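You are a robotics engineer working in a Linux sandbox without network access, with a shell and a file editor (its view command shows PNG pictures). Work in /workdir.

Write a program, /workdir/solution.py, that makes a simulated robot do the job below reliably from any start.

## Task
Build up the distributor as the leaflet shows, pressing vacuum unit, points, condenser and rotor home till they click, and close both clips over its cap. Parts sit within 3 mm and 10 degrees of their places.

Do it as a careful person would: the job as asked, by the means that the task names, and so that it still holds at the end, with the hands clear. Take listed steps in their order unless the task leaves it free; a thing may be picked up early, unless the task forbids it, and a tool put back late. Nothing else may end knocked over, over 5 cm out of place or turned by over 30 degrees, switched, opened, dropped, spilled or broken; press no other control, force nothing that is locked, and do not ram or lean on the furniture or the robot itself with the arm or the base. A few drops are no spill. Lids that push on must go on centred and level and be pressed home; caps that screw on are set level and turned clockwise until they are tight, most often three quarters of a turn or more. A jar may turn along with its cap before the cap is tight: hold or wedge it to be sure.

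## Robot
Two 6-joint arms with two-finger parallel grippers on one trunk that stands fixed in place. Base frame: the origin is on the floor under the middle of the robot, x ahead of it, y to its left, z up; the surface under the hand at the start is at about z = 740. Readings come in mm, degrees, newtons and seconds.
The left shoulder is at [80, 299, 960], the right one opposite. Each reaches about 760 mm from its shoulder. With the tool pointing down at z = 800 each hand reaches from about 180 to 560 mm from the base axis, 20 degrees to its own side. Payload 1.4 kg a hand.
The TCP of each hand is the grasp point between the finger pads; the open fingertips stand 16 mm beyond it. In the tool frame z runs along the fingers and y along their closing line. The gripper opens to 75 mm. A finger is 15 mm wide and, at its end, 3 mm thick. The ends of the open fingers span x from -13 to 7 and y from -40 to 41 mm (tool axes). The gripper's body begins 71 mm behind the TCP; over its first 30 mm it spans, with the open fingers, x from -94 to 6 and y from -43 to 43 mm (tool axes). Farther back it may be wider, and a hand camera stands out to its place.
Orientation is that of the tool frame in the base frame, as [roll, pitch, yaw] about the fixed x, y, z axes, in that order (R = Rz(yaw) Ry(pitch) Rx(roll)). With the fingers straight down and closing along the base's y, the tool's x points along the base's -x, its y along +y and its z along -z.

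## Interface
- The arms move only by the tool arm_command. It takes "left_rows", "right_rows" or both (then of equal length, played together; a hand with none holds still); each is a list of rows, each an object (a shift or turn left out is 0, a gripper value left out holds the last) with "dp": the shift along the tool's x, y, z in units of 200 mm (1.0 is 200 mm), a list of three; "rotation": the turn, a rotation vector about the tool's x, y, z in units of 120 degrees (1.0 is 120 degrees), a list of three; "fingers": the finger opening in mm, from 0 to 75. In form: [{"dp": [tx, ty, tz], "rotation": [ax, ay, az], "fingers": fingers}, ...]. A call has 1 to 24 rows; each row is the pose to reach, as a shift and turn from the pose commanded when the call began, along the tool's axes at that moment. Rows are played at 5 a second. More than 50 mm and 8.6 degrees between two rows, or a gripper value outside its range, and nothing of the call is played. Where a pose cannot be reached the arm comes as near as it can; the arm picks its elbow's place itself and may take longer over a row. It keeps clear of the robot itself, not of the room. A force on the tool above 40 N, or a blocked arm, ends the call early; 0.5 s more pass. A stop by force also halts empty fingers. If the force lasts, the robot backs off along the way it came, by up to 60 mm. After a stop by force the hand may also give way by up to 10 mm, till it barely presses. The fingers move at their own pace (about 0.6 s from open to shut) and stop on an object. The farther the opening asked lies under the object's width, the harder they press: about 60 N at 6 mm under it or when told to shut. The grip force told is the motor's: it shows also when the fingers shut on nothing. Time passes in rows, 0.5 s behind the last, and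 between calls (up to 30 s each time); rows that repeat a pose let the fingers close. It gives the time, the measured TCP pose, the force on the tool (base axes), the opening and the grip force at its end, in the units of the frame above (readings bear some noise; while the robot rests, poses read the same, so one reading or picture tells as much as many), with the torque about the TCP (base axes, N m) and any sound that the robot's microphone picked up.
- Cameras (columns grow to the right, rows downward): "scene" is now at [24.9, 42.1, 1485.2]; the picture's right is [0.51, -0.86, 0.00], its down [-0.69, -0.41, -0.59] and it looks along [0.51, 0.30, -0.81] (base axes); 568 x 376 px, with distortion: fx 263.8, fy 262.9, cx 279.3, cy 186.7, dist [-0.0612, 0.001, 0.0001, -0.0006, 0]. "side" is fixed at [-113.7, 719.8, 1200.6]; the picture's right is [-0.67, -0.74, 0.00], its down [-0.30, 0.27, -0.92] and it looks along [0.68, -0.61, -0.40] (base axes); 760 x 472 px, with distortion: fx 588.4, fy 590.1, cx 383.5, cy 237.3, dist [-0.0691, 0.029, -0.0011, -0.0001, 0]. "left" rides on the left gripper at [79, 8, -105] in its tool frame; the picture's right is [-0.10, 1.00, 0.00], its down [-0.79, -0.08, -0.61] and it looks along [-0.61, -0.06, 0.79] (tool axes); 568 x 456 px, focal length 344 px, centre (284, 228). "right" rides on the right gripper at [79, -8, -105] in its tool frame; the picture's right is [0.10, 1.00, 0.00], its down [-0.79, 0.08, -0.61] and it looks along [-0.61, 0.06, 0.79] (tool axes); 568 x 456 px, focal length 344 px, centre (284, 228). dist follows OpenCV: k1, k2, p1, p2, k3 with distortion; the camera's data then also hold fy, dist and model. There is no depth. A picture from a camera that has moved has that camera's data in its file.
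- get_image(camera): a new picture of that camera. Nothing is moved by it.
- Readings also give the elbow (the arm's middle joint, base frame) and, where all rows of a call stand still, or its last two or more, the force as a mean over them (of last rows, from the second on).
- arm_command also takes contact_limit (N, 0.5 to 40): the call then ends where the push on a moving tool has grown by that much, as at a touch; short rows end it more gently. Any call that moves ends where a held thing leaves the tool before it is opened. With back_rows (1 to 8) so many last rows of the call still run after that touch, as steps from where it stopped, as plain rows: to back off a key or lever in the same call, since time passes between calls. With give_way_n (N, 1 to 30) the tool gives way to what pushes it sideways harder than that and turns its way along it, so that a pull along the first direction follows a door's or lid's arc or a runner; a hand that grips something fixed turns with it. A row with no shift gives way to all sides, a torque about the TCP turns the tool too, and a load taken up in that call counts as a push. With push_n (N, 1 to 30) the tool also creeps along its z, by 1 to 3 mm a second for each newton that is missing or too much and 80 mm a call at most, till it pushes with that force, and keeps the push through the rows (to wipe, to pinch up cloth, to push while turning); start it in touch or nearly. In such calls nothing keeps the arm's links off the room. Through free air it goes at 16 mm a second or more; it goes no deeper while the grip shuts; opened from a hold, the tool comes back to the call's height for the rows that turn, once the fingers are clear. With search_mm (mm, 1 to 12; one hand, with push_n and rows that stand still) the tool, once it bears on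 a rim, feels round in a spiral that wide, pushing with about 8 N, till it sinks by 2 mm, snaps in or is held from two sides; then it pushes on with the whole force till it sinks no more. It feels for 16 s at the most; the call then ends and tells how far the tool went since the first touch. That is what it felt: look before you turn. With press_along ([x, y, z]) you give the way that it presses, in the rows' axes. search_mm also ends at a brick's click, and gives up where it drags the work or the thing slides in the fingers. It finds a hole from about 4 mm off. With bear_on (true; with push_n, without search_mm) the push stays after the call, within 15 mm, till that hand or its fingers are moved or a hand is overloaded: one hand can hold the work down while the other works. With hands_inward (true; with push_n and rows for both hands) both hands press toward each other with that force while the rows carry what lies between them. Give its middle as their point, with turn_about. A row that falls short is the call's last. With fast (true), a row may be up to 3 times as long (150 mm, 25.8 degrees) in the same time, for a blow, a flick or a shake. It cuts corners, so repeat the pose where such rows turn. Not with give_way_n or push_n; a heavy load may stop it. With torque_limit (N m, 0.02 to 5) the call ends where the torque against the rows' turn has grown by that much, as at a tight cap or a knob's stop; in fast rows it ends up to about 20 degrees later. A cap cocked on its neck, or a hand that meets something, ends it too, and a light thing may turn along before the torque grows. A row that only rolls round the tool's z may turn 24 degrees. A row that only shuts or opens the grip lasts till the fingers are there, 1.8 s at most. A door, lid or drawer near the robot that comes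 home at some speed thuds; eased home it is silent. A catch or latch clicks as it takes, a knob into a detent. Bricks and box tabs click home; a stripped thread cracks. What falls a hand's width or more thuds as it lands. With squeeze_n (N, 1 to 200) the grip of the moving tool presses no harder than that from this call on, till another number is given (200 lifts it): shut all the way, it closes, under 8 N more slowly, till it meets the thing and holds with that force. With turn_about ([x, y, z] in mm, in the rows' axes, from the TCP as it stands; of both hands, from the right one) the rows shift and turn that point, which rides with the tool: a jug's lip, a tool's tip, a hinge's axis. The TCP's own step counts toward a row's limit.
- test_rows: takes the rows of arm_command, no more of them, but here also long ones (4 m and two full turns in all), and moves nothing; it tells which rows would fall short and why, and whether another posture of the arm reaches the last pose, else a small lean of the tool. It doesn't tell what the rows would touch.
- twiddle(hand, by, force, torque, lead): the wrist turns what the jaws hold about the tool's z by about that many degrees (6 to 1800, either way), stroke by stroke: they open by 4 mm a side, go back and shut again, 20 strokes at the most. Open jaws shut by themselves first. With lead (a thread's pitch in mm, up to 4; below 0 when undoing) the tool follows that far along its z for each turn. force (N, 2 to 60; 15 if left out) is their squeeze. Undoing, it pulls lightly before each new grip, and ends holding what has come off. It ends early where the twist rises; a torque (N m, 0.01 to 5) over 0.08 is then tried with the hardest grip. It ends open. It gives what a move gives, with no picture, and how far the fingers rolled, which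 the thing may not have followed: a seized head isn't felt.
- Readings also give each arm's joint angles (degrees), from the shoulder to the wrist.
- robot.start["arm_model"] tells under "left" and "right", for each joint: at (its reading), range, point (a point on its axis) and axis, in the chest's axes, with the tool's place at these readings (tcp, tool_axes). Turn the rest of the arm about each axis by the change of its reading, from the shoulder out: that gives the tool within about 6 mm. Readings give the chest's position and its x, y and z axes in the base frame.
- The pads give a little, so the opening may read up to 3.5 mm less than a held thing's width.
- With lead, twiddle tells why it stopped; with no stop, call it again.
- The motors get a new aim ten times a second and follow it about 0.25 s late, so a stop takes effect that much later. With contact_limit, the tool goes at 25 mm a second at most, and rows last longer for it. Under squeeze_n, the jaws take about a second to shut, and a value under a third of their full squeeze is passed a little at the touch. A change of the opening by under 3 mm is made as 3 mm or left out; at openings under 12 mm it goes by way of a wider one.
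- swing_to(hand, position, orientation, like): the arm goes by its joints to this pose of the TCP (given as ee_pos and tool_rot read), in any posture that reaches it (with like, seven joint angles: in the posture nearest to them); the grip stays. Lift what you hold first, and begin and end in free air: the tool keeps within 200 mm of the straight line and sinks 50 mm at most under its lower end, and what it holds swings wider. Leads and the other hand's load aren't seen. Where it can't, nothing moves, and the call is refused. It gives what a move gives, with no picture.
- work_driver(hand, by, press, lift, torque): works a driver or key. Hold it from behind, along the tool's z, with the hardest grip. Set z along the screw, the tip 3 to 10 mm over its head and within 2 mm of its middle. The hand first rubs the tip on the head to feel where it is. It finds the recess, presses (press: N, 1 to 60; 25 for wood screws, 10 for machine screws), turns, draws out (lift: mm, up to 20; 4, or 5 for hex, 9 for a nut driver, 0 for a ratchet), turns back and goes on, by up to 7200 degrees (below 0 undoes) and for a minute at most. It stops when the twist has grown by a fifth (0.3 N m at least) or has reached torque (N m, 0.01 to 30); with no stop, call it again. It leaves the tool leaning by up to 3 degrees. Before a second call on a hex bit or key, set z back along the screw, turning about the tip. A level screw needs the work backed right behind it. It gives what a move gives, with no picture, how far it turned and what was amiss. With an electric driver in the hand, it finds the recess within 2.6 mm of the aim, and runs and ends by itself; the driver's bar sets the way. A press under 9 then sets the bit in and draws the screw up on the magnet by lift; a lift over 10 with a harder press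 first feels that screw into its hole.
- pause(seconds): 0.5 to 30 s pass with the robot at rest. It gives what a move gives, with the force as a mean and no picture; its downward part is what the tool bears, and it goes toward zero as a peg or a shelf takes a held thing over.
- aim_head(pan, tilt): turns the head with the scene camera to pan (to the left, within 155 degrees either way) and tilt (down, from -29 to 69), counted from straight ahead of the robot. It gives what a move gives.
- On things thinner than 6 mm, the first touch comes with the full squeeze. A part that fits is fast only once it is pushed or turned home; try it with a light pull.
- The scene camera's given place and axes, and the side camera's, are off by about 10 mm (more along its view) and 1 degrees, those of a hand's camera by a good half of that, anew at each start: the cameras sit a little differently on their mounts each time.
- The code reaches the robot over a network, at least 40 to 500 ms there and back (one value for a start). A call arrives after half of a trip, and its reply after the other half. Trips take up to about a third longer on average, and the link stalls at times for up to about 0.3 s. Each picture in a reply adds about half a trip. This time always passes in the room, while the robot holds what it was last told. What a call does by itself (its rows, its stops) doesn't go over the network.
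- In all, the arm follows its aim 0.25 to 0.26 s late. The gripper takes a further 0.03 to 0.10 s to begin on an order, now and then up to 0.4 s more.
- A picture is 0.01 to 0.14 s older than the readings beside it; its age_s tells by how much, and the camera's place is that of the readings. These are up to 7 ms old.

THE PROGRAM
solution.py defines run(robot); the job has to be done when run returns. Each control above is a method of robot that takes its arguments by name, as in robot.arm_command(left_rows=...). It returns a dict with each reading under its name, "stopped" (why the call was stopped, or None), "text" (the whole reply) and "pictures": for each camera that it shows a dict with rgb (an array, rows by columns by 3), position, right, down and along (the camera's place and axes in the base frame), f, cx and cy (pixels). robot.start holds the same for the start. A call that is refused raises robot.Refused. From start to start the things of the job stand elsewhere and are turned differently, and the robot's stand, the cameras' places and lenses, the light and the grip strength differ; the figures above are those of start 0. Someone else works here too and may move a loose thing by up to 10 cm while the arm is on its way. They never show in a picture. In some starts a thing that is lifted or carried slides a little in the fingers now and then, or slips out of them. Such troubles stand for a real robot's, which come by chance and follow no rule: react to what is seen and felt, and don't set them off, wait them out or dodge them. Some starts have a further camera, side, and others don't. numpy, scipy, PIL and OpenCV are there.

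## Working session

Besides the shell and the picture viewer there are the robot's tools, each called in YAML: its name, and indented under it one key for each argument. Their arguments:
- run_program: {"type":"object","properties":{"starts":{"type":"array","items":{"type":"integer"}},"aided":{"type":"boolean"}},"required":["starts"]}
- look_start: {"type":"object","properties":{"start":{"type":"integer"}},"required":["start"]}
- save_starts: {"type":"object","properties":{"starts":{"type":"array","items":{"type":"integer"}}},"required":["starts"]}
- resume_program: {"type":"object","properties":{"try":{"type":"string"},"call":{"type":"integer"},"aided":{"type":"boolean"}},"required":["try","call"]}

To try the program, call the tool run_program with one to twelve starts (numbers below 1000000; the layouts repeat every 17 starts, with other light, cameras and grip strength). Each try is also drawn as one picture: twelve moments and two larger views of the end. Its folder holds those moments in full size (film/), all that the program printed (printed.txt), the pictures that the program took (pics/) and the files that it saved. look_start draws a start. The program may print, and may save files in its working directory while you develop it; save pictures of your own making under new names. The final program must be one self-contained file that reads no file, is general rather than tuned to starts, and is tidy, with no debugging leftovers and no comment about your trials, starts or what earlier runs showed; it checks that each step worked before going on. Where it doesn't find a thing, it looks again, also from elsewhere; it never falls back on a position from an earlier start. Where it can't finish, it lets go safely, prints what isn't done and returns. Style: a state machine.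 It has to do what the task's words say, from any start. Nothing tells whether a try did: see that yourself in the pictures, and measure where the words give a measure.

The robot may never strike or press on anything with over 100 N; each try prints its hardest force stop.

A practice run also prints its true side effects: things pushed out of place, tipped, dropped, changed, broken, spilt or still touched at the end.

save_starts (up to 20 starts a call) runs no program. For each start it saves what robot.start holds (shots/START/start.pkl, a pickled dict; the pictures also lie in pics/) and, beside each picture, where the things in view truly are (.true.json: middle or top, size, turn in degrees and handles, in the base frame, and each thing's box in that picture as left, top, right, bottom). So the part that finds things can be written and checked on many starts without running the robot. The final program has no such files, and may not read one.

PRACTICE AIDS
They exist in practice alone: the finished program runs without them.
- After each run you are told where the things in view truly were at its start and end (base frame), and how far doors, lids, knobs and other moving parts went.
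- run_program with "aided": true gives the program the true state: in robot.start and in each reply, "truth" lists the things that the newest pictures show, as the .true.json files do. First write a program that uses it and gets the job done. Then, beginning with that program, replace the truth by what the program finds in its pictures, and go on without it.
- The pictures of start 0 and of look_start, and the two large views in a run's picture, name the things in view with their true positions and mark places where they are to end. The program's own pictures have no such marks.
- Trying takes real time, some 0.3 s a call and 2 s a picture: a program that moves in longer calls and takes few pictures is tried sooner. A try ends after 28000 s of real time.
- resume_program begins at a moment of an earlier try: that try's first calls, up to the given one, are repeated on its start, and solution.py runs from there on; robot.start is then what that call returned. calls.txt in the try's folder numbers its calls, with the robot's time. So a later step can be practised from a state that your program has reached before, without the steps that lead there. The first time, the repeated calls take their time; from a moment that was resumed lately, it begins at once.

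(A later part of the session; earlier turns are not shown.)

```bash
cd /workdir; cat src/f_plan.py
```

```text
# ----------------------------------------------------------------------------------------------
# Planning: room for the hand, routes, viewpoints, grasps and the seats of the parts
# ----------------------------------------------------------------------------------------------

# The hand in the tool's axes: the corners of its fingers, and rounded boxes for its body, motor and camera.
HAND_CORNERS = np.array([[x, side * thick, z] for z, far, thick in zip(FINGER_Z, FINGER_REACH, FINGER_THICK)
                         for x in (far, FINGER_NEAR) for side in (-1, 1)])
CAMERA_MIDDLE, CAMERA_RADIUS = np.array([84, 0, -112]), 25
HAND_LOW = np.array([[[-94, -50, -105]], [[-44, 0, -170]], [[0, -8, -112]]])
HAND_HIGH = np.array([[[12, 50, -66]], [[-44, 0, -105]], [[84, 8, -112]]])
HAND_ROUNDING = np.array([[0], [38], [CAMERA_RADIUS]])
CAMERA_CORNERS = np.array([[x, y, z] for x, z in ((92, -103), (105, -116)) for y in (-25, 25)])
STAND_FRONT, STAND_TOP = 161, 856
FINGERTIP, SHOVE_OPENING, HOVER = np.array([2.5, 0, 16]), 6, 55


def box_gap(points, low, high):
    beyond = np.maximum(np.maximum(low - points, points - high), 0)
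    return np.sqrt(np.einsum("...i,...i", beyond, beyond))


def hand_gaps(points, opening):
    """The distances from the hand to points in the tool's axes."""
    x, y, z = points.T
    beside = np.abs(y) - opening / 2
    finger = np.array([np.maximum(0.74 * (np.interp(z, FINGER_Z, FINGER_REACH) - x), x - FINGER_NEAR),
                       np.maximum(-beside, beside - np.interp(z, FINGER_Z, FINGER_THICK)), np.maximum(z - 16, -71 - z)])
    finger = np.linalg.norm(np.maximum(finger, 0), axis=0) + np.minimum(finger.max(axis=0), 0)
    return np.minimum(finger, (box_gap(points, HAND_LOW, HAND_HIGH) - HAND_ROUNDING).min(axis=0))


def hand_corners(opening):
    return HAND_CORNERS + np.sign(HAND_CORNERS * [0, 1, 0]) * opening / 2


def bench_gap(tool, opening):
    """The height of the hand's lowest point over the bench."""
    lowest = min((hand_corners(opening) @ tool[2, :3]).min(), CAMERA_MIDDLE @ tool[2, :3] - CAMERA_RADIUS)
    return lowest + tool[2, 3] - TABLE


def stand_gap(arm, joints, opening):
    """The room between the hand and the robot's own stand, as the robot reckons it."""
    x, _, z = carry(link_frames(arm.side, joints)[6], np.vstack([hand_corners(opening), CAMERA_CORNERS])).T
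    return np.maximum(x - STAND_FRONT, z - STAND_TOP).min()


def things_gap(things, tool, opening, enough=30):
    """The least distance from the hand to some things; more than enough is not told apart."""
    gap, back = enough, inv(tool)
    for thing, apart in zip(things, hand_gaps(carry(back, np.reshape([t.middle for t in things], (-1, 3))), opening)):
        if apart < thing.kind.mesh.radius + gap:
            gap = min(gap, hand_gaps(carry(back @ thing.frame, thing.kind.cloud), opening).min())
    return gap


def points_gap(things, points, enough):
    gap = enough
    for thing in things:
        local = carry(inv(thing.frame), points)
        local = local[box_gap(local, thing.kind.mesh.low, thing.kind.mesh.high) < gap]
        if len(local):
            gap = min(gap, thing.kind.tree.query(local, distance_upper_bound=gap)[0].min())
    return gap


def arm_gap(things, arm, joints, opening, floor=0):
    """The room that the arm and its load have at these joint angles."""
    frames = arm.true_frames(joints)
    tool, forearm = frames[6], np.linspace(frames[2, :3, 3], frames[3, :3, 3], 6)
    gap = min(bench_gap(tool, opening) - floor, things_gap(things, tool, opening), stand_gap(arm, joints, opening) - 4,
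              points_gap(things, np.vstack([forearm, frames[4, :3, 3]]), 80) - 50)
    if arm.load:
        mesh = arm.load.kind.mesh
        points = carry(tool @ arm.load.frame, mesh.cloud(mesh.radius / 5))
        gap = min(gap, points[:, 2].min() - TABLE - floor, points_gap(things, points, 30))
    return gap


def raised(arm, tool, height):
    """Joint angles that hold the tool so much higher, drawn in as far as the arm's reach demands."""
    inward = unit((arm.foot - tool[:3, 3]) * [1, 1, 0])
    for drawn in np.arange(0, 2.01, 0.125) * height:
        joints = arm.joints_for(shift(*(height * UP + drawn * inward)) @ tool)
        if joint_room(joints) > 1:
            return joints
    return None


def route(things, arm, goal, floor=0, care=1.0):
    """Joint angles that lead clear of everything to the goal: up, across and down."""
    start, opening = arm.joints, arm.opening
    ends = [(joints, arm.tool_at(joints), arm_gap(things, arm, joints, opening, floor)) for joints in (start, goal)]

    def clear(a, b):
        way = step_between(arm.tool_at(a), arm.tool_at(b))
        for joints in np.linspace(a, b, math.ceil(max(norm(way[:3]) / 15, np.abs(b - a).max() / 5)) + 1)[1:]:
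            place = arm.tool_at(joints)[:3, 3]
            needed = min(24, *(min(gap - 2, 5) + 0.15 * max(norm((place - tool[:3, 3]) * [1, 1, 0.3]) - 12, 0)
                               for _, tool, gap in ends))
            if arm_gap(things, arm, joints, opening, floor) < min(needed, care * needed):
                return False
        return True

    cruise = 160 if norm((ends[0][1] - ends[1][1])[:2, 3]) > 60 else 0
    for level in TABLE + np.concatenate([np.arange(cruise, 361, 40), np.arange(cruise - 40, -1, -40)]):
        corners = [joints if tool[2, 3] > level else raised(arm, tool, level - tool[2, 3]) for joints, tool, _ in ends]
        if all(corner is not None for corner in corners):
            path = [start, *corners, goal]
            if clear(*corners) and clear(*path[:2]) and clear(*path[2:]):
                return path[1:]
    return None


def viewpoints(things, arm, point, distance, floor=0):
    """Joint angles from which the arm's camera shows a point clear of the fingers, the best first."""
    found, outward = [], heading(point - arm.foot)
    for turn, tilt in itertools.product(range(-100, 101, 25), (-15, 0, 15, 30, 42)):
        rot = rz(outward + turn) @ ry(-tilt) @ DOWN
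        eye = point - distance * rot @ [-sin(19), 0, cos(19)]
        joints = arm.joints_for(pose(rot, eye - rot @ arm.mount[:3, 3]))
        if joint_room(joints) > 4 and arm_gap(things, arm, joints, arm.opening, floor) > 20:
            hidden = points_gap([t for t in things if norm(t.middle - point) > t.kind.mesh.radius],
                                np.linspace(point, eye, 25)[2:], 15) < 15
            found.append((abs(turn) / 100 + abs(tilt - 5) / 30 + 3 * hidden, joints))
    return sorted(found, key=lambda entry: entry[0])


class Grasp:
    """A way to hold a part: the tool's pose in the part's axes. A firm one will do for seating it."""

    def __init__(self, tool, middle, width, play, cost=0.0, firm=True):
        self.tool, self.middle, self.width, self.play, self.cost, self.firm = tool, middle, width, play, cost, firm
        self.opening, self.square, self.shifted = width + 2 * play, tool, False

    def skewed(self, kind, frame):
        """Rougher grasps of the part at a frame, turned about the vertical and leaning sideways."""
        up, most = frame[2, :3], 0 if kind in ROUND_GRIPS else min(20, 520 / self.width)
        level = unit(np.cross(up, self.tool[:3, 1]))
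        for turn, lean in itertools.product({0, -most, most}, range(-28, 29, 7)):
            tool = pose(rotmat(up * turn) @ rotmat(level * lean), self.middle) @ shift(*-self.middle) @ self.tool
            tool = shift(*(up * max(0, 1 - bench_gap(frame @ tool, self.opening)))) @ tool
            x, y, z = carry(inv(tool), kind.cloud).T
            bitten = y[(z < 13.5) & (np.abs(x - FINGERTIP[0]) < 6) & (np.abs(y) < self.opening / 2)]
            if (turn or lean) and len(bitten) and np.ptp(bitten) > self.width * cos(lean) - 1.5:
                grasp = Grasp(tool, self.middle, self.width, self.play, self.cost + abs(turn) / 15 + abs(lean) / 8, False)
                grasp.square = self.tool
                yield grasp


def grasps(kind, middle, width, turns, tilts, depths, play=6, cost=0.0, firm=True, axes=LEVEL):
    """Grasps that come down on a point, closing along y turned about z and tilted about that line."""
    found = []
    for turn, tilt, depth in itertools.product(turns, tilts, depths):
        tool = pose(axes @ rz(turn) @ ry(tilt) @ DOWN, middle) @ shift(-2, 0, -depth)
        points = carry(inv(tool), kind.cloud)
        beside = points[np.abs(points[:, 1]) > width / 2 + 0.5]
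        if hand_gaps(points, width + 2 * play).min() > 0.9 and (kind is not ROTOR or all(hand_gaps(beside, width) > 4)):
            found.append(Grasp(tool, np.array(middle, float), width, play, cost + 0.15 * (depth - depths[0]), firm))
    return found


ROUND, HALVES, QUARTERS = range(0, 360, 15), (0, 180), (90, 270)
ALL_TILTS, SOME_TILTS = range(-180, 180, 9), (0, -10, 10, -20, 20, -30, 30, -40, 40, -48, 48)
ROUND_GRIPS = (PLATE, SHAFT, ROTOR, CAP)
TURN_IN_GRIP = (*ROUND_GRIPS, WEIGHT)
GRASPS = {
    VACUUM: grasps(VACUUM, (-36.8, 0, 0), 45.6, HALVES, range(-72, 73, 6), (4,), play=8),
    PLATE: grasps(PLATE, (0, 0, 13), 23.2, ROUND[::3], SOME_TILTS, (9, 11, 13), play=4)
    + grasps(PLATE, (0, 0, 13), 23.2, [*ROUND[1::3], *ROUND[2::3]], SOME_TILTS, (11, 13), play=4, cost=1, firm=False),
    POINTS: grasps(POINTS, (0, 0, 12), 28, QUARTERS, ALL_TILTS, (12.5, 14))
    + grasps(POINTS, (-8.5, 0, 9.5), 13.6, HALVES, ALL_TILTS, (11, 13), cost=1, firm=False)
    + grasps(POINTS, (-8.5, 0, 8.4), 17, HALVES, ALL_TILTS, (11, 13, 14.5), cost=1, firm=False, axes=rx(90)),
    CONDENSER: grasps(CONDENSER, (0, 0, 11), 24, QUARTERS, ALL_TILTS, (12.5, 13.5))
    + grasps(CONDENSER, (0, 0, 8.8), 16.4, HALVES, SOME_TILTS, (11, 13), cost=1, firm=False),
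    SHAFT: grasps(SHAFT, (0, 0, 88), 11.6, ROUND, range(-60, 61, 10), (7, 10), play=4)
    + grasps(SHAFT, (0, 0, 45), 11.8, ROUND, (85, 100, 115, 130, -85, -100, -115, -130), (10,), cost=1, firm=False)
    + grasps(SHAFT, (0, 0, 88), 11.6, ROUND, (70, -70, 80, -80), (10,), play=4, cost=1, firm=False),
    WEIGHT: sum((grasps(WEIGHT, (22 * cos(a), 22 * sin(a), 5.5), 15.3, (a + 90, a + 270), SOME_TILTS, (12, 13.5), 5,
                        ((a - 42) / 24) ** 2, 15 < a < 75) for a in (10, 25, 40, 55, 70, 82)), [])
    + grasps(WEIGHT, (12.2, 11.8, 4.3), 46, (40, 220), ALL_TILTS, (12, 13.5, 15), 5, cost=1.5, firm=False),
    ROTOR: grasps(ROTOR, (0, 0, 9.5), 24, (0, -10, 10, -20, 20, 180, 170, 190, 160, 200), SOME_TILTS, (9, 12))
    + grasps(ROTOR, (9.2, 0, 11), 42, QUARTERS, ALL_TILTS, (10, 13), cost=1.5, firm=False),
    CAP: grasps(CAP, (0, 0, 89), 17.2, ROUND, SOME_TILTS, (3, 8), play=5),
}


class Seat:
    """Where a part belongs on its base and from which way it comes.

    Three distances from there tell where it meets the mouth, where it is surely inside, and
    where it is let go. A part that is turned in stands in its bore already."""

    def __init__(self, kind, base, frames, mouth, inside, let_go=0.0, way=-UP, clicks=False, turned_in=False,
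                 tolerance=(2.2, 7.5)):
        self.kind, self.base, self.frames, self.way, self.tolerance = kind, base, frames, np.array(way, float), tolerance
        self.mouth, self.inside, self.let_go, self.clicks, self.turned_in = mouth, inside, let_go, clicks, turned_in


def turns_at(place, turns):
    return [pose(rz(turn), place) for turn in turns]


SEATS = [
    Seat(VACUUM, HOUSING, [shift(-30.8, 0, 54)], 12.7, 8.5, way=(1, 0, 0), clicks=True),
    Seat(PLATE, HOUSING, [shift(0, 0, 74)], 10, 4),
    Seat(POINTS, PLATE, [shift(0, 25.5, 4)], 4.4, 2.9, clicks=True),
    Seat(CONDENSER, PLATE, turns_at((0, -25.5, 4), HALVES), 4.4, 2.9, clicks=True),
    Seat(SHAFT, HOUSING, turns_at((0, 0, 39.3), ROUND), 52.7, 43, tolerance=(12, 12)),
    Seat(SHAFT, HOUSING, turns_at((0, 0, 33.6), HALVES), 5.7, 2.8, turned_in=True),
    Seat(WEIGHT, SHAFT, turns_at((0, 0, 72), (90,)), 11.3, 8, let_go=5),
    Seat(WEIGHT, SHAFT, turns_at((0, 0, 72), (270,)), 11.3, 8, let_go=5),
    Seat(ROTOR, SHAFT, turns_at((0, 0, 84.3), (270,)), 9.7, 5, clicks=True),
    Seat(CAP, HOUSING, turns_at((0, 0, 78), HALVES), 6, 3),
]


class Move:
    """A part's way from where it lies: the arm, the grasp, and its seat or a stop on the bench.

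    A part that is shoved is not held: the grasp is where the fingertips start behind it."""

    def __init__(self, cost, part, arm, grasp, goal, final=False, shoved=False):
        self.cost, self.part, self.arm, self.grasp, self.goal = cost, part, arm, grasp, goal
        self.final, self.shoved = final, shoved


def cheapest(costs, count):
    return dict(sorted(costs.items(), key=lambda item: item[1])[:count])


class Planner:
    """Finds a grasp that serves both where a part lies and at its seat, or else a stop between."""

    def __init__(self, arms, others, part, seat, base, shunned, least_room):
        self.arms, self.others, self.part, self.seat, self.base = arms, others, part, seat, base
        self.shunned, self.least_room = shunned, least_room
        self.lying = [thing for thing in others if thing.kind in GRASPS and not thing.aloft]
        self.way = base[:3, :3] @ seat.way
        self.choices = list(itertools.product(arms, GRASPS[part.kind]))

    @staticmethod
    def awkwardness(arm, tool, opening, rise):
        """The cost of a tool pose for an arm that must get there from a rise away."""
        joints = arm.joints_for(tool)
        if joint_room(joints) < 2.5 or joint_room(arm.joints_for(shift(*rise) @ tool)) < 1.5:
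            return math.inf
        if tool[0, 3] < 350 and stand_gap(arm, joints, opening) < 12:
            return math.inf
        return ((angle_between(tool[:3, 2], -UP) / 35) ** 2 + max(0, 1 - joint_room(joints) / 15) * 2
                + max(0, 60 - joints[2]) / 25 + max(0, 34 - joints[2]) / 3)

    def reachable(self, frame, choices, low=0.8):
        """The cost of those pairs of an arm and a grasp that get at the part over an empty bench."""
        costs = {}
        for arm, grasp in choices:
            tool = frame @ grasp.tool
            if tool[2, 2] < -0.6 and abs(tool[2, 1]) < 0.5 and bench_gap(tool, grasp.opening) > low:
                lean = abs(tool[2, 1])
                cost = self.awkwardness(arm, tool, grasp.opening, 20 * UP) + grasp.cost + 5 * lean
                if cost < math.inf and (lean < 0.2 or not grasp.firm):
                    costs[arm, grasp] = cost
        return costs

    def room(self, tool, opening, rise=HOVER * UP, things=None):
        """The hand's least distance from things at a pose and on its way up from there."""
        gap = 10
        for share in (0, 0.2, 0.45, 0.7, 1):
            if gap > -1:
                gap = things_gap(self.others if things is None else things, shift(*(share * rise)) @ tool, opening, gap)
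        return gap

    def screened(self, arm, frame, grasp):
        """How much other things keep the camera from seeing a part that the hand comes down on, from 0 to 1."""
        eye = (frame @ grasp.tool @ arm.mount)[:3, 3] + 30 * UP
        return 1 - points_gap(self.others, np.linspace(carry(frame, grasp.middle), eye, 14)[2:], 12) / 12

    def distrust(self, arm, grasp):
        """The cost of being like the grasps that have led to setbacks."""
        return 2 * sum(arm is other and norm(step_between(tool, grasp.tool)[3:]) < 22 for other, tool in self.shunned)

    def level_choices(self, up):
        """The pairs of an arm and a grasp that come from above and close level, given the part's upward way."""
        return [(arm, grasp) for arm, grasp in self.choices
                if abs(up @ grasp.tool[:3, 1]) < 0.2 and up @ grasp.tool[:3, 2] < -0.6]

    def picks(self, frame=None, rough=True):
        """The cost of each way to pick the part up, with rough ways only where there is no good one."""
        def roomy(choices):
            costs = {}
            for (arm, grasp), cost in cheapest(self.reachable(frame, choices), None).items():
                room = self.room(frame @ grasp.tool, grasp.opening) if len(costs) < 200 else 0
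                if room > self.least_room:
                    costs[arm, grasp] = (cost + (10 - room) ** 2 / 12 + 4 * self.screened(arm, frame, grasp)
                                         + self.distrust(arm, grasp))
            return costs

        frame = self.part.frame if frame is None else frame
        level = self.level_choices(frame[2, :3])
        costs = roomy(level)
        if rough and min(costs.values(), default=math.inf) > 5:
            costs.update(roomy((arm, skewed) for arm, grasp in level for skewed in grasp.skewed(self.part.kind, frame)))
        return costs

    def blindness(self, arm, tool, goal):
        """The cost of a poor view of the seat from the camera."""
        camera = shift(*(-self.way * self.seat.mouth)) @ tool @ arm.mount
        mouth = goal[:3, 3] - self.way * self.seat.mouth
        _, down, along = carry(inv(camera), mouth)
        steep = angle_between(mouth - camera[:3, 3], -UP)
        return max(0, -down / along - 0.35) * 25 + max(0, steep - 60) / 10 + max(0, 18 - steep) / 4

    def seatings(self, choices, enough=12, least_room=0.3):
        """The cheapest moves by which these pairs of an arm and a grasp seat the part."""
        options, rise = [], -self.way * (self.seat.mouth + 12)
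        for ((arm, grasp), before), frame in itertools.product(choices.items(), self.seat.frames):
            goal = self.base @ frame
            tool = shift(*(-self.way * self.seat.let_go)) @ goal @ grasp.tool
            if grasp.firm and tool[2, 2] < -0.6 and bench_gap(tool, grasp.opening) > 4:
                cost = before + self.awkwardness(arm, tool, grasp.opening, rise)
                if cost < math.inf:
                    cost += self.blindness(arm, tool, goal)
                    options.append((Move(cost, self.part, arm, grasp, goal, final=True), tool))
        moves = {}
        for move, tool in sorted(options, key=lambda option: option[0].cost):
            if len(moves) < enough and (move.arm, move.grasp) not in moves:
                room = self.room(tool, move.grasp.width + 2, rise)
                if room > least_room and self.room(tool, move.grasp.opening, 2 * rise, self.lying) > 6 + least_room:
                    move.cost += max(0, 4 - room) / 2
                    moves[move.arm, move.grasp] = move
        return moves

    def ways_down(self, now):
        """The turns in which a part that lay so may be let go on the bench, each with the one it comes to rest in."""
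        kind = self.part.kind
        if kind is SHAFT:
            now = ry(65) @ rz(heading((-now[2, 0], now[2, 1])))
        yield now, now
        for rest in (rest[:3, :3] for rest in kind.rests if kind in (POINTS, CONDENSER, ROTOR)):
            if abs(rest[2] @ now[2]) < 0.5 and rest[2, 2] > now[2, 2] - 0.5:
                yield rest @ rotmat(unit(np.cross(now[2], rest[2])) * 24), rest

    def prospects(self, rest):
        """What remains to be done after each way to pick the part from this turn: seat it, or tip it farther up."""
        choices = self.level_choices(rest[2])
        costs = {choice: move.cost for choice, move in self.seatings(dict.fromkeys(choices, 0), 60).items()}
        for held, then in self.ways_down(rest):
            frame = shift(0, 0, TABLE) @ self.part.kind.resting(held)
            for arm, grasp in choices if then[2, 2] > rest[2, 2] + 0.5 else []:
                tool = frame @ grasp.tool
                if tool[2, 2] < -0.7 and abs(tool[2, 1]) < 0.2 and bench_gap(tool, grasp.opening) > -1:
                    costs.setdefault((arm, grasp), 16 - 8 * then[2, 2])
        return costs

    def relay(self, picks, spots):
        """The move to the stop on the bench from which the seat is best reached, or None."""
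        picks, best, kind = cheapest(picks, 50), None, self.part.kind
        for held, rest in self.ways_down(kind.lying_near(self.part.frame)[:3, :3]):
            prospects = self.prospects(rest)
            for spot, turn in itertools.product(spots, range(0, 360, 30)):
                goal = pose(rz(turn), spot) @ kind.resting(held)
                puts = {choice: cost + picks[choice] for choice, cost in self.reachable(goal, picks, -1).items()}
                if puts and norm(step_between(self.part.frame, goal)) > 25:
                    onward = self.reachable(pose(rz(turn), spot) @ kind.resting(rest), prospects)
                    onward = sorted(cost + prospects[choice] for choice, cost in onward.items())
                    onward = np.mean(onward[:4]) if len(onward) > 1 else 30 + abs(spot[1]) / 100
                    for (arm, grasp), cost in cheapest(puts, 3).items():
                        if ((best is None or cost + onward < best.cost)
                                and self.room(goal @ grasp.tool, grasp.opening) > 9):
                            best = Move(cost + onward, self.part, arm, grasp, goal)
        return best

    def strokes(self, course, length):
        """The moves that shove the part so far along the bench with the fingertips, the cheapest first."""
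        part, moves = self.part, []
        points = carry(part.frame, part.kind.cloud)
        centre, way = points.mean(axis=0) * [1, 1, 0], rz(course)[:, 0]
        along, across, _ = ((points - centre) @ rz(course)).T
        tip = centre + way * (along[np.abs(across) < 9].min() - 14) + (TABLE + 5) * UP
        for swing, lean, roll in itertools.product(range(0, 360, 30), (8, 20, 32, 44), range(0, 360, 30)):
            tool = pose(rz(swing) @ rx(lean) @ rz(roll) @ DOWN, tip) @ shift(*-FINGERTIP)
            tool = shift(0, 0, 2 - bench_gap(tool, SHOVE_OPENING)) @ tool
            for arm in self.arms if carry(tool, FINGERTIP)[2] < TABLE + 6 else []:
                cost = sum(self.awkwardness(arm, shift(*(step * way)) @ tool, SHOVE_OPENING, 10 * UP)
                           for step in (0, length + 8)) / 2
                grasp = Grasp(inv(part.frame) @ tool, part.kind.mesh.middle, SHOVE_OPENING, 0)
                moves.append(Move(cost + self.distrust(arm, grasp), part, arm, grasp,
                                  shift(*((length + 8) * way)) @ part.frame, shoved=True))
        return sorted((move for move in moves if move.cost < math.inf), key=lambda move: move.cost)

    def shove(self):
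        """The move that shoves a part which the fingers cannot get round to a better place, or None."""
        part, places = self.part, []
        points = carry(part.frame, part.kind.cloud)
        for course, length in itertools.product(range(0, 360, 30), (30, 60)):
            way = rz(course)[:, 0] * length
            gaps = [points_gap(self.others, points + share * way, 50) for share in (0, 0.3, 0.6, 1)]
            if min(gaps[1:]) > min(gaps[0], 8):
                picks = self.picks(shift(*way) @ part.frame, rough=False)
                far = min(norm(part.middle + way - arm.foot) for arm in self.arms)
                places.append((np.mean(sorted([*picks.values(), 12, 12, 12, 12])[:4]) - gaps[-1] / 10
                               + max(0, far - 480) / 15 + length / 40, course, length))
        for _, course, length in sorted(places):
            for move in self.strokes(course, length):
                start, end = part.frame @ move.grasp.tool, move.goal @ move.grasp.tool
                if (self.room(start, SHOVE_OPENING, things=[part]) > 2
                        and all(self.room(blend(start, end, share), SHOVE_OPENING) > 4 for share in (0, 0.5, 1))):
                    return move
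        return None

    def seat_is_open(self):
        """Whether the part and the hand have room at the seat."""
        goal, reach = self.base @ self.seat.frames[0], np.linspace(0, self.seat.mouth + 30, 4)
        passage = np.vstack([carry(goal, self.part.kind.cloud) - out * self.way for out in reach])
        return points_gap(self.lying, passage, 6) > 5 and self.seatings(dict.fromkeys(self.choices, 0), 1)

    def plan(self, spots):
        """The best move for the part, or None."""
        if not self.seat_is_open():
            return None
        picks = self.picks()
        move = min(self.seatings(picks).values(), key=lambda move: move.cost, default=None)
        if (move is None or move.cost > 7) and not self.seat.turned_in:
            relay = self.relay(picks, spots)
            if relay and (move is None or relay.cost + 4 < move.cost):
                return relay
        return move
```

```bash
cd /workdir; cat src/h_job.py
```

```text
# ----------------------------------------------------------------------------------------------
# The job as a state machine: each state does one step, checks it and returns the next state
# ----------------------------------------------------------------------------------------------

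PATIENCE = 24
PRESSES = [(8, 0, 0), (14, 0, 0), (19, 0, 0), (24, 0, 0), (24, 0, 3), (24, 0, -3), (29, 0, 0), (29, 2, 0), (29, -2, 0),
           (34, 0, 0), (34, 0, 4), (34, 0, -4)]
GRIP_SPREAD = np.array([0.9, 0.7, 0.9, 1.0, 0.7, 1.5])
FINGER_FACES = np.array([[1, 0, 0], [0, cos(12), sin(12)], [0, -cos(12), sin(12)], [-cos(42), 0, sin(42)]])
CLIP_ARC = [(62, 100), (42, 108)] + [(35 + angle / 18, angle) for angle in range(98, 0, -8)]
ASIDES = [0.55 * math.sqrt(max(k - 1, 0)) * np.array([cos(137 * k), sin(137 * k)]) for k in range(14)]


class Job(Crew):
    def __init__(self, robot):
        super().__init__(robot)
        self.step, self.seated, self.open_clips = 0, [], [1, -1]
        self.part = self.move = self.way_out = self.last_place = self.oriented = None
        self.tries, self.clicks, self.shunned, self.unhemmed = 0, 0, [], []

    # ---- what is where

    @property
    def seat(self):
        return SEATS[self.step]

    @property
    def loose(self):
        return [thing for thing in self.world.things if thing.kind in GRASPS and thing not in self.seated]

    def others(self, *parts):
        return [thing for thing in self.world.things if thing not in parts]

    def base_frame(self, seat):
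        """Where a seat's base is, or will be."""
        placed = [thing.frame for thing in [self.housing] + self.seated if thing.kind is seat.base]
        return placed[0] if placed else self.housing.frame @ [s for s in SEATS if s.kind is seat.base][-1].frames[0]

    def track_assembly(self, view):
        for thing in [self.housing] + [thing for thing in self.seated if thing.kind in (PLATE, SHAFT)]:
            self.world.track(view, thing)

    def free_spots(self, part):
        """Some places on the bare bench where a part could be laid down."""
        radius = part.kind.mesh.radius
        places = carry(self.housing.frame, [(x, y, 0) for x in range(-170, 60, 25) for y in range(-380, 381, 25)
                                            if math.hypot(x, y) > 140 + radius])
        places = np.array([place for place in places if place[0] > 270
                           and points_gap(self.others(part), place[None] + 15 * UP, 200) > radius + 35])
        handy = [(360, 0), (400, 150), (400, -150), (400, 300), (400, -300), part.middle[:2]]
        return np.unique([places[np.linalg.norm(places[:, :2] - near, axis=1).argmin()] for near in handy], axis=0)

    # ---- planning

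    def planner(self, part, others):
        seat = next(seat for seat in SEATS[self.step:] if seat.kind is part.kind)
        shunned = [(arm, tool) for kind, arm, tool in self.shunned if kind is part.kind]
        return Planner(self.arms, others, part, seat, self.base_frame(seat), shunned, np.interp(self.tries, (4, 10), (2, 0.2)))

    def best_move(self, parts, leave_out=()):
        """The best move that brings one of these parts to its seat or nearer to it."""
        moves = []
        for part in parts:
            planner = self.planner(part, self.others(part, *leave_out))
            moves.append(planner.plan(self.free_spots(part)))
        return min(filter(None, moves), key=lambda move: move.cost + 4 * (not move.final), default=None)

    def rescue(self):
        """The move that takes a later part from where the assembly would come to hem it in."""
        for part in self.loose:
            turn = next(index for index, seat in enumerate(SEATS) if seat.kind is part.kind)
            if turn > self.step and part not in self.unhemmed:
                ahead = SEATS[self.step:turn]
                then = [thing for thing in self.others(part) if thing.kind not in [seat.kind for seat in ahead]]
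                then += [Thing(seat.kind, self.base_frame(seat) @ seat.frames[0]) for seat in ahead]
                later = min(self.planner(part, then).picks().values(), default=math.inf)
                if later < 3.5:
                    self.unhemmed.append(part)
                    continue
                planner = self.planner(part, self.others(part))
                picks = planner.picks()
                if not picks and not self.unblock([part]):
                    return planner.shove()
                if min(picks.values(), default=math.inf) < later - 1.5:
                    return planner.relay(picks, self.free_spots(part))
        return None

    def unblock(self, parts):
        """The move of a loose part that is in the way of these."""
        def nearness(thing):
            return min(norm(thing.middle - other.middle) for other in parts + [self.housing]) - thing.kind.mesh.radius

        near = sorted((thing for thing in self.loose if thing not in parts), key=nearness)
        count = next((count for count in range(1, len(near) + 1) if self.best_move(parts, near[:count])), 0)
        for blocker in reversed(near[:count]):
            planner = self.planner(blocker, self.others(blocker))
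            move = planner.relay(planner.picks(), self.free_spots(blocker))
            if move:
                return move
        return None

    # ---- states: finding and choosing

    def start(self):
        self.survey()
        return self.choose

    def choose(self):
        """Plans the next move."""
        self.tries += 1
        if self.tries > PATIENCE:
            return self.give_up
        if self.step == len(SEATS):
            return self.close_clip if self.open_clips else self.finish
        due = [part for part in self.loose if part.kind is self.seat.kind]
        if not due:
            return self.seek
        if self.seat.kind is CAP and due[0] is not self.oriented:
            return self.orient
        self.move = (self.rescue() or self.best_move(due) or self.unblock(due)
                     or self.planner(due[0], self.others(due[0])).shove())
        if self.move is None:
            self.last_place = due[0].middle
            self.world.things.remove(due[0])
            raise Setback(f"no way was found to seat the {self.seat.kind.name}")
        self.part = self.move.part
        return self.approach

    def seek(self):
        """Searches the bench for the part that is due, first round where it was last."""
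        kind, region = self.seat.kind, self.bench()
        near = 0 if self.last_place is None else np.linalg.norm((GRID - self.last_place)[..., :2], axis=2)
        for view in self.sweep(region * (1 + 30 * np.exp(-(near / 110) ** 2)), 14):
            self.study(view, [kind], region, anyhow=True)
            if any(part.kind is kind for part in self.loose):
                return self.choose
        self.tries += 6
        raise Setback(f"the {kind.name} was not found")

    def orient(self):
        """Looks at the cap from the side, as only its lugs tell how it is turned."""
        cap = self.world.find(CAP)[0]
        for distance in (260, 300, 260, 340):
            view = self.look_at(cap.middle, distance)
            if view:
                self.last_place, cap = cap.middle, self.world.find_again(view, cap)
                if cap is None:
                    raise Setback("the cap is no longer where it was")
                self.oriented = self.world.orient(view, cap)
                if self.oriented:
                    return self.choose
        self.oriented = cap
        return self.choose

    # ---- states: taking a part

    def grasp_pose(self, height):
        return shift(0, 0, height) @ self.part.frame @ self.move.grasp.tool

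    def approach(self):
        """Hovers over the part and makes sure that it still lies as planned."""
        arm, old = self.move.arm, self.part
        self.travel(arm, raised(arm, self.grasp_pose(0), HOVER), self.move.grasp.opening)
        view, planned = self.look(arm), carry(old.frame, old.kind.mesh.points)
        if norm(old.middle - self.housing.middle) < 170:
            self.track_assembly(view)
        self.last_place, self.part = old.middle, self.world.find_again(view, old)
        if self.part is None:
            raise Setback(f"the {old.kind.name} is no longer where it was")
        moved = np.linalg.norm(carry(self.part.frame, old.kind.mesh.points) - planned, axis=1).max()
        if moved > 7 or min(joint_room(arm.joints_for(self.grasp_pose(height))) for height in (0, 18)) < 1:
            return self.choose
        return self.shove if self.move.shoved else self.grip

    def shove(self):
        """Shoves a part that the fingers cannot get round to a better place."""
        arm, part, goal = self.move.arm, self.part, self.move.goal
        self.way_out = self.grasp_pose(25)
        arm.glide(self.grasp_pose(12), 4)
        arm.settle(self.grasp_pose(0), 1.5)
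        arm.glide(goal @ self.move.grasp.tool, 2, free=False)
        self.world.things.remove(part)
        self.leave(goal, resting_doubt(part.kind, goal, 10, 20))
        return self.choose

    def grip(self):
        """Goes down round the part, closes the fingers and lifts it, unless it is in its seat already."""
        arm, part = self.move.arm, self.part
        self.way_out = self.grasp_pose(25)
        arm.glide(self.grasp_pose(18), 4)
        view = self.look(arm)
        if not self.world.track(view, part):
            raise Setback(f"the {part.kind.name} is not between the fingers")
        arm.glide(self.grasp_pose(5), 2.5)
        arm.settle(self.grasp_pose(0), 0.9)
        lying = inv(arm.tool) @ part.frame
        self.close_on(lying, self.world.doubt(view, part))
        self.world.things.remove(part)
        if not (self.move.final and self.docked):
            sunk = part.kind is SHAFT and part.frame[2, 2] > 0.95
            arm.glide(shift(0, 0, 48 if sunk else 12) @ arm.tool, 2.5, free=False)
            self.rise(arm, 30)
        self.way_out = None
        turned = [arm.load.frame @ pose(rz(turn)) for turn in (-15, 15) if part.kind in TURN_IN_GRIP]
        if not self.world.track_load(self.look(arm), lying, *turned):
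            raise Setback(f"the {part.kind.name} is not seen in the fingers")
        return self.convey

    def close_on(self, lying, doubt):
        """Shuts the fingers on the part, which lies at this frame in the tool's axes and is squared by them."""
        arm, grasp, kind = self.move.arm, self.move.grasp, self.part.kind
        arm.set_fingers(0)
        if not grasp.width - 3.5 < arm.opening < grasp.width + (2 if grasp.firm else 4):
            raise Setback(f"the fingers did not close on the {kind.name} as they should")
        middle, across = carry(lying, grasp.middle), lying[:3, :3] @ grasp.square[:3, 1]
        squaring = rotmat(unit(np.cross(across, (0, 1, 0))) * angle_between(across, (0, 1, 0)))
        held = pose(squaring, middle * [1, 0, 1]) @ shift(*-middle) @ lying
        arm.load = Thing(kind, held, doubt + doubt_about(held, middle * [1, 0, 1], GRIP_SPREAD))
        if kind in TURN_IN_GRIP:
            arm.load.doubt += doubt_about(np.eye(4), grasp.middle, [0, 0, 0, 0, 0, 6])

    def sight(self):
        """Measures the load and what it is to go into."""
        view = self.look(self.move.arm)
        if not self.world.track_load(view):
            raise Setback(f"the {self.part.kind.name} is not seen in the fingers")
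        self.track_assembly(view)

    def convey(self):
        """Plans again with the grasp as it turned out."""
        arm, planned = self.move.arm, self.move
        slid = norm(carry(arm.load.frame - inv(planned.grasp.tool), planned.grasp.middle))
        grasp = Grasp(inv(arm.load.frame), planned.grasp.middle, planned.grasp.width, planned.grasp.play,
                      firm=planned.grasp.firm and slid < 7)
        if planned.final and self.docked:
            planned.grasp = grasp
            return self.line_up
        planner, held = self.planner(self.part, self.world.things), {(arm, grasp): 0}
        move = planner.seatings(held, least_room=-0.8).get((arm, grasp)) if planned.final else None
        self.move = (move or planner.relay(held, self.free_spots(self.part))
                     or Move(0, self.part, arm, grasp, self.part.frame))
        return self.line_up if self.move.final else self.set_down

    def set_down(self):
        """Lays the part on the bench."""
        arm, kind, goal = self.move.arm, self.part.kind, self.move.goal
        self.travel(arm, raised(arm, goal @ inv(arm.load.frame), 25))
        self.world.track_load(self.look(arm))
        arm.glide(shift(0, 0, 4) @ goal @ inv(arm.load.frame), 3)
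        arm.glide(shift(0, 0, -1) @ goal @ inv(arm.load.frame), free=False)
        arm.set_fingers(self.move.grasp.opening)
        self.leave(kind.lying_near(goal), resting_doubt(kind, goal, 6, 10))
        return self.choose

    def leave(self, frame, doubt):
        """Notes where the part was left and draws the fingers up from it."""
        arm = self.move.arm
        self.part, arm.load, self.way_out = Thing(self.part.kind, frame, doubt), None, None
        self.world.things.append(self.part)
        arm.glide(shift(0, 0, 18) @ arm.tool, 3, free=False)

    # ---- states: seating a part

    @property
    def way(self):
        return self.base_frame(self.seat)[:3, :3] @ self.seat.way

    def place_near(self, frame):
        """Of the places that the seat allows, the one nearest to a frame."""
        return min((self.base_frame(self.seat) @ place for place in self.seat.frames),
                   key=lambda place: norm(step_between(place, frame)))

    @property
    def goal(self):
        return self.place_near(self.move.goal)

    def across(self, amounts):
        """A vector at right angles to the way in."""
        first = unit(np.cross(self.way, (0, 1, 0) if self.seat.way[2] else UP))
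        return amounts[0] * first + amounts[1] * np.cross(self.way, first)

    def seat_pose(self, out, aside=(0, 0), twist=0):
        """The tool's pose with the part so far out of its seat, aside, and twisted about the way in."""
        part = self.goal @ pose(rotmat(self.seat.way * twist))
        return shift(*(self.across(aside) - self.way * out)) @ part @ inv(self.move.arm.load.frame)

    def offset(self, aside=(0, 0)):
        """How far the load is out of its seat, and how far off the line that leads there."""
        arm = self.move.arm
        miss = ((arm.tool - self.seat_pose(0, aside)) @ arm.load.frame)[:3, 3]
        return -miss @ self.way, norm(np.cross(miss, self.way))

    @property
    def docked(self):
        """Whether the load is in the mouth of its seat."""
        out, off = self.offset()
        return -4 < out < self.seat.mouth + 2.5 and off < 4

    def line_up(self):
        """Brings the part before the mouth of its seat."""
        arm, seat, self.clicks = self.move.arm, self.seat, self.link.clicks
        if not self.docked:
            gap = next((gap for gap in (24, 20, 16)
                        if joint_room(arm.joints_for(self.seat_pose(seat.mouth + gap))) > 1), 12)
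            self.travel(arm, arm.reach(self.seat_pose(seat.mouth + gap)))
            self.sight()
        self.way_out = self.seat_pose(seat.mouth + 12)
        arm.glide(self.seat_pose(seat.mouth + 8), 3)
        self.sight()
        return self.insert

    def ease(self):
        """Takes the strain off the arm where the load is."""
        arm = self.move.arm
        joints = arm.joints_for(self.seat_pose(self.offset()[0] + 0.5) @ inv(arm.tweak))
        arm.bear([(arm.joints if joint_room(joints) < 0 else joints, np.zeros(3))], self.goal[:3, 3])

    def wiggle(self, out, force, twist, aside=(0, 0)):
        """Presses the load lightly and twists it to and fro."""
        arm = self.move.arm
        path = [arm.joints_for(self.seat_pose(out, aside, twist * sin(angle)) @ inv(arm.tweak))
                for angle in range(0, 361, 24)]
        path = [joints for joints in path if joint_room(joints) >= 0] or [arm.joints]
        arm.follow(path, arm.strain(force * self.way, self.goal[:3, 3]), free=False)

    def creep_up(self, aside):
        """Comes close to the mouth in short steps that correct the load's place across the way."""
        arm, mouth = self.move.arm, self.seat.mouth
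        for gap in (4.5, 2.5, 2, 1.5, 1.5):
            arm.glide(self.seat_pose(mouth + gap, aside), 1)
            out, off = self.offset(aside)
            if gap < 3 and off < 0.5 or out < mouth + 0.5 and off < 1:
                break

    def insert(self):
        """Slides the part in, and tries again, more and more aside, while it stays on the rim."""
        arm, seat = self.move.arm, self.seat
        for aside in ASIDES:
            self.creep_up(aside)
            arm.glide(self.seat_pose(seat.inside - 2, aside), 0.9, free=False)
            self.wiggle(seat.inside - 2, 2 * (not seat.let_go), 10 if seat.turned_in else 3, aside)
            self.sight()
            if self.offset()[0] < seat.inside:
                arm.glide(self.seat_pose(seat.let_go), 2, free=False)
                return self.press if seat.clicks else self.bed_in
            self.ease()
            arm.glide(self.seat_pose(seat.mouth + 8), 2.5)
        raise Setback(f"the {seat.kind.name} does not go in")

    def bed_in(self):
        """Works a part that does not click down into its seat and sets its turn right."""
        arm = self.move.arm
        if not self.seat.let_go:
            self.wiggle(0, 4, 3)
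            self.sight()
            if abs(step_between(self.goal, arm.tool @ arm.load.frame)[5]) > 2:
                with contextlib.suppress(Setback):
                    arm.glide(self.seat_pose(0), 1, free=False)
        return self.release

    @property
    def clicked(self):
        return self.link.clicks > self.clicks

    def press_till_click(self, arm, tool, way, point):
        """Presses in short strokes, harder and harder, and rocks a little. A stroke that is stopped counts."""
        for force, *rock in PRESSES:
            if not self.clicked:
                with contextlib.suppress(Setback):
                    level = arm.reach(tool)
                    rocked = arm.reach(pose(rotmat(tool[:3, :2] @ rock), point) @ shift(*-point) @ tool)
                    arm.bear([(level, force * way), (rocked, force * way), (level, force * way), (level, 3 * way)], point)
        return self.clicked

    def press(self):
        """Presses the part home."""
        self.wiggle(0, 4, 3)
        home = self.press_till_click(self.move.arm, self.seat_pose(0), self.way, self.goal[:3, 3])
        return self.release if home else self.shift_grip

    def shift_grip(self):
        """Lets the part right itself in its seat and takes it again, farther from the rim."""
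        arm, grasp = self.move.arm, self.move.grasp
        self.tries += 2
        if grasp.shifted:
            raise Setback(f"the {self.part.kind.name} does not click")
        grasp.shifted = True
        self.ease()
        arm.set_fingers(grasp.opening)
        if self.clicked:
            return self.release
        arm.glide(shift(*(-3 * self.way)) @ arm.tool)
        resting = near_place(self.part.kind, shift(*(-1.5 * self.way)) @ self.goal, [0.6, 0.6, 0.6, 1, 1, 1])
        self.close_on(inv(arm.tool) @ resting.frame, resting.doubt)
        self.sight()
        return self.press

    def release(self):
        """Takes the strain off the arm and lets go of the part in its seat."""
        arm = self.move.arm
        self.ease()
        arm.set_fingers(self.move.grasp.opening)
        self.leave(self.goal, doubt_about(self.goal, self.goal[:3, 3], ASKEW_SPREAD))
        self.rise(arm, 35)
        return self.check

    def sits(self):
        """Whether the part that was let go is within the seat's tolerance."""
        frame, middle = self.part.frame, self.part.kind.mesh.middle
        place = self.place_near(frame)
        errors = norm(carry(frame - place, middle)), norm(step_between(place, frame)[3:])
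        return all(np.less(errors, self.seat.tolerance))

    def inspect(self):
        """Looks at the part that was let go, from elsewhere too, till it is seen to sit right."""
        view = self.look(self.move.arm)
        for distance in (160, 200, 240, None):
            if view:
                self.track_assembly(view)
                self.part = self.world.track_seated(view, self.part, self.goal)
            if distance is None or self.part in self.world.marks and self.sits():
                break
            view = self.look_at(self.part.middle, distance + 2 * self.part.kind.mesh.radius)
        if self.part not in self.world.marks:
            self.last_place = self.part.middle
            self.world.things.remove(self.part)
            raise Setback(f"the {self.part.kind.name} is not seen in its seat")

    def check(self):
        """Makes sure that the part has clicked, or else that it is seen to sit in its place."""
        kind = self.part.kind
        if not (self.seat.clicks and self.clicked):
            self.inspect()
            if self.seat.clicks or not self.sits():
                raise Setback(f"the {kind.name} does not sit right")
        self.tries, self.shunned = 0, []
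        if self.step + 1 < len(SEATS) and SEATS[self.step + 1].turned_in:
            self.step += 1
            if not self.sits():
                return self.choose
        turn = step_between(self.place_near(self.part.frame), self.part.frame)[5]
        self.world.things.remove(self.part)
        self.seated.append(near_place(kind, self.base_frame(self.seat) @ self.seat.frames[0] @ pose(rz(turn)), SNUG_SPREAD))
        self.world.things.append(self.seated[-1])
        self.step += 1
        return self.choose

    # ---- states: the clips and the end

    def clip_way(self, side, rot):
        """Tool poses that bring the shut fingertips under a clip's tab and lift it up to the cap."""
        hinge = clip_frame(self.housing.frame, side, 0)
        return [pose(hinge[:3, :3] @ rot, carry(hinge, (0, radius * sin(angle), radius * cos(angle))))
                @ shift(*-FINGERTIP) for radius, angle in CLIP_ARC]

    def plan_clip(self, side):
        """The arm that closes a clip best, and the tool's turn in the axes of the clip's hinge."""
        options, inward = [], -side * self.housing.frame[:3, 1]
        for swing, lean, roll in itertools.product(range(-75, 76, 15), (55, 45, 35, 25), range(0, 360, 15)):
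            rot = rz(swing) @ rx(-lean) @ rz(roll) @ DOWN
            ramp = (FINGER_FACES @ rot[2]).max()
            way = self.clip_way(side, rot) if ramp > sin(21) else []
            for arm in self.arms:
                path = [arm.joints_for(tool) for tool in way[::2] + way[-1:]]
                if path and min(map(joint_room, path)) > 4:
                    strain = arm.strain(25 * inward, carry(way[-1], FINGERTIP), path[-1])
                    cost = 10 * max(0, 0.65 - ramp) + abs(swing) / 40 + np.abs(strain).max() / 10
                    options.append((cost + max(0, 2 - joint_room(path[-1] + strain)) / 4, arm, rot, path))
        best = None
        for cost, arm, rot, path in sorted(options, key=lambda option: option[0]):
            if best is None or cost < best[0]:
                away = min(arm_gap(self.others(*self.seated, self.housing, *self.world.find(CLIP)), arm, joints, 0)
                           for joints in path)
                close = min(things_gap(self.seated, shift(*(-12 * inward)) @ arm.tool_at(joints), 0) for joints in path)
                cost += max(0, 15 - away) / 3 + max(0, 15 - close) / 2
                if away > 4 and close > 10 and (best is None or cost < best[0]):
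                    best = cost, arm, rot
        if best is None:
            raise Setback("a clip is out of reach")
        return best[1:]

    def close_clip(self):
        """Lifts a clip with the fingertips and presses it over the cap till it clicks."""
        side, self.move, self.clicks = self.open_clips[0], None, self.link.clicks
        arm, rot = self.plan_clip(side)
        self.travel(arm, arm.reach(self.clip_way(side, rot)[0]), 0)
        self.track_assembly(self.look(arm))
        way, inward = self.clip_way(side, rot), -side * self.housing.frame[:3, 1]
        self.way_out = shift(*(-50 * inward)) @ way[-1]
        arm.glide(way[1], 3)
        arm.follow([arm.reach(tool) for tool in way[2:]], free=False)
        arm.glide(shift(*(-10 * inward)) @ way[-1], 2.5, free=False)
        arm.settle(shift(*(-5 * inward)) @ way[-1], 1.2)
        arm.glide(way[-1], 1, free=False)
        if not self.press_till_click(arm, way[-1], inward, carry(way[-1], FINGERTIP)):
            raise Setback("a clip does not click")
        self.open_clips.pop(0)
        self.back_out(arm)
        return self.choose

    def finish(self):
        self.park()
        print("The distributor is built up and both clips are closed.")

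    # ---- states: after a setback

    def after(self, setback):
        print(f"Setback: {setback}")
        self.tries += 1
        return self.recover if self.tries < PATIENCE + 6 else self.give_up

    def back_out(self, arm):
        way_out, self.way_out = self.way_out, None
        if way_out is not None:
            arm.glide(way_out, 3, free=False)

    def recover(self):
        """Backs out of where the arm was stopped, and has what it still holds laid down."""
        arm, move = self.working, self.move
        if self.floor:
            return self.start
        if move and arm is move.arm:
            self.shunned.append((move.part.kind, arm, move.grasp.tool))
            if arm.load:
                arm.set_fingers(0)
            if arm.load and arm.opening < move.grasp.width - 5:
                self.last_place, arm.load = carry(arm.tool, arm.load.middle), None
            if arm.load is None:
                arm.set_fingers(move.grasp.opening)
            elif move.final and (self.seat.turned_in or self.docked and self.clicked):
                return self.release
        if arm:
            self.back_out(arm)
        if arm and arm.load:
            move.final = False
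            return self.convey
        return self.choose

    def give_up(self):
        """Lets go, clears the hands and tells what is left to do."""
        left = [seat.kind.name for seat in SEATS[self.step:] if not seat.turned_in or seat is self.seat]
        print("Not done:", ", ".join(left + ["clip"] * len(self.open_clips)))
        with contextlib.suppress(Setback):
            if self.working and self.working.load:
                self.working.load = None
                self.working.set_fingers(self.move.grasp.opening)
            self.park()


def run(robot):
    job = Job(robot)
    state = job.start
    while state:
        try:
            state = state()
        except Setback as setback:
            state = job.after(setback)
```

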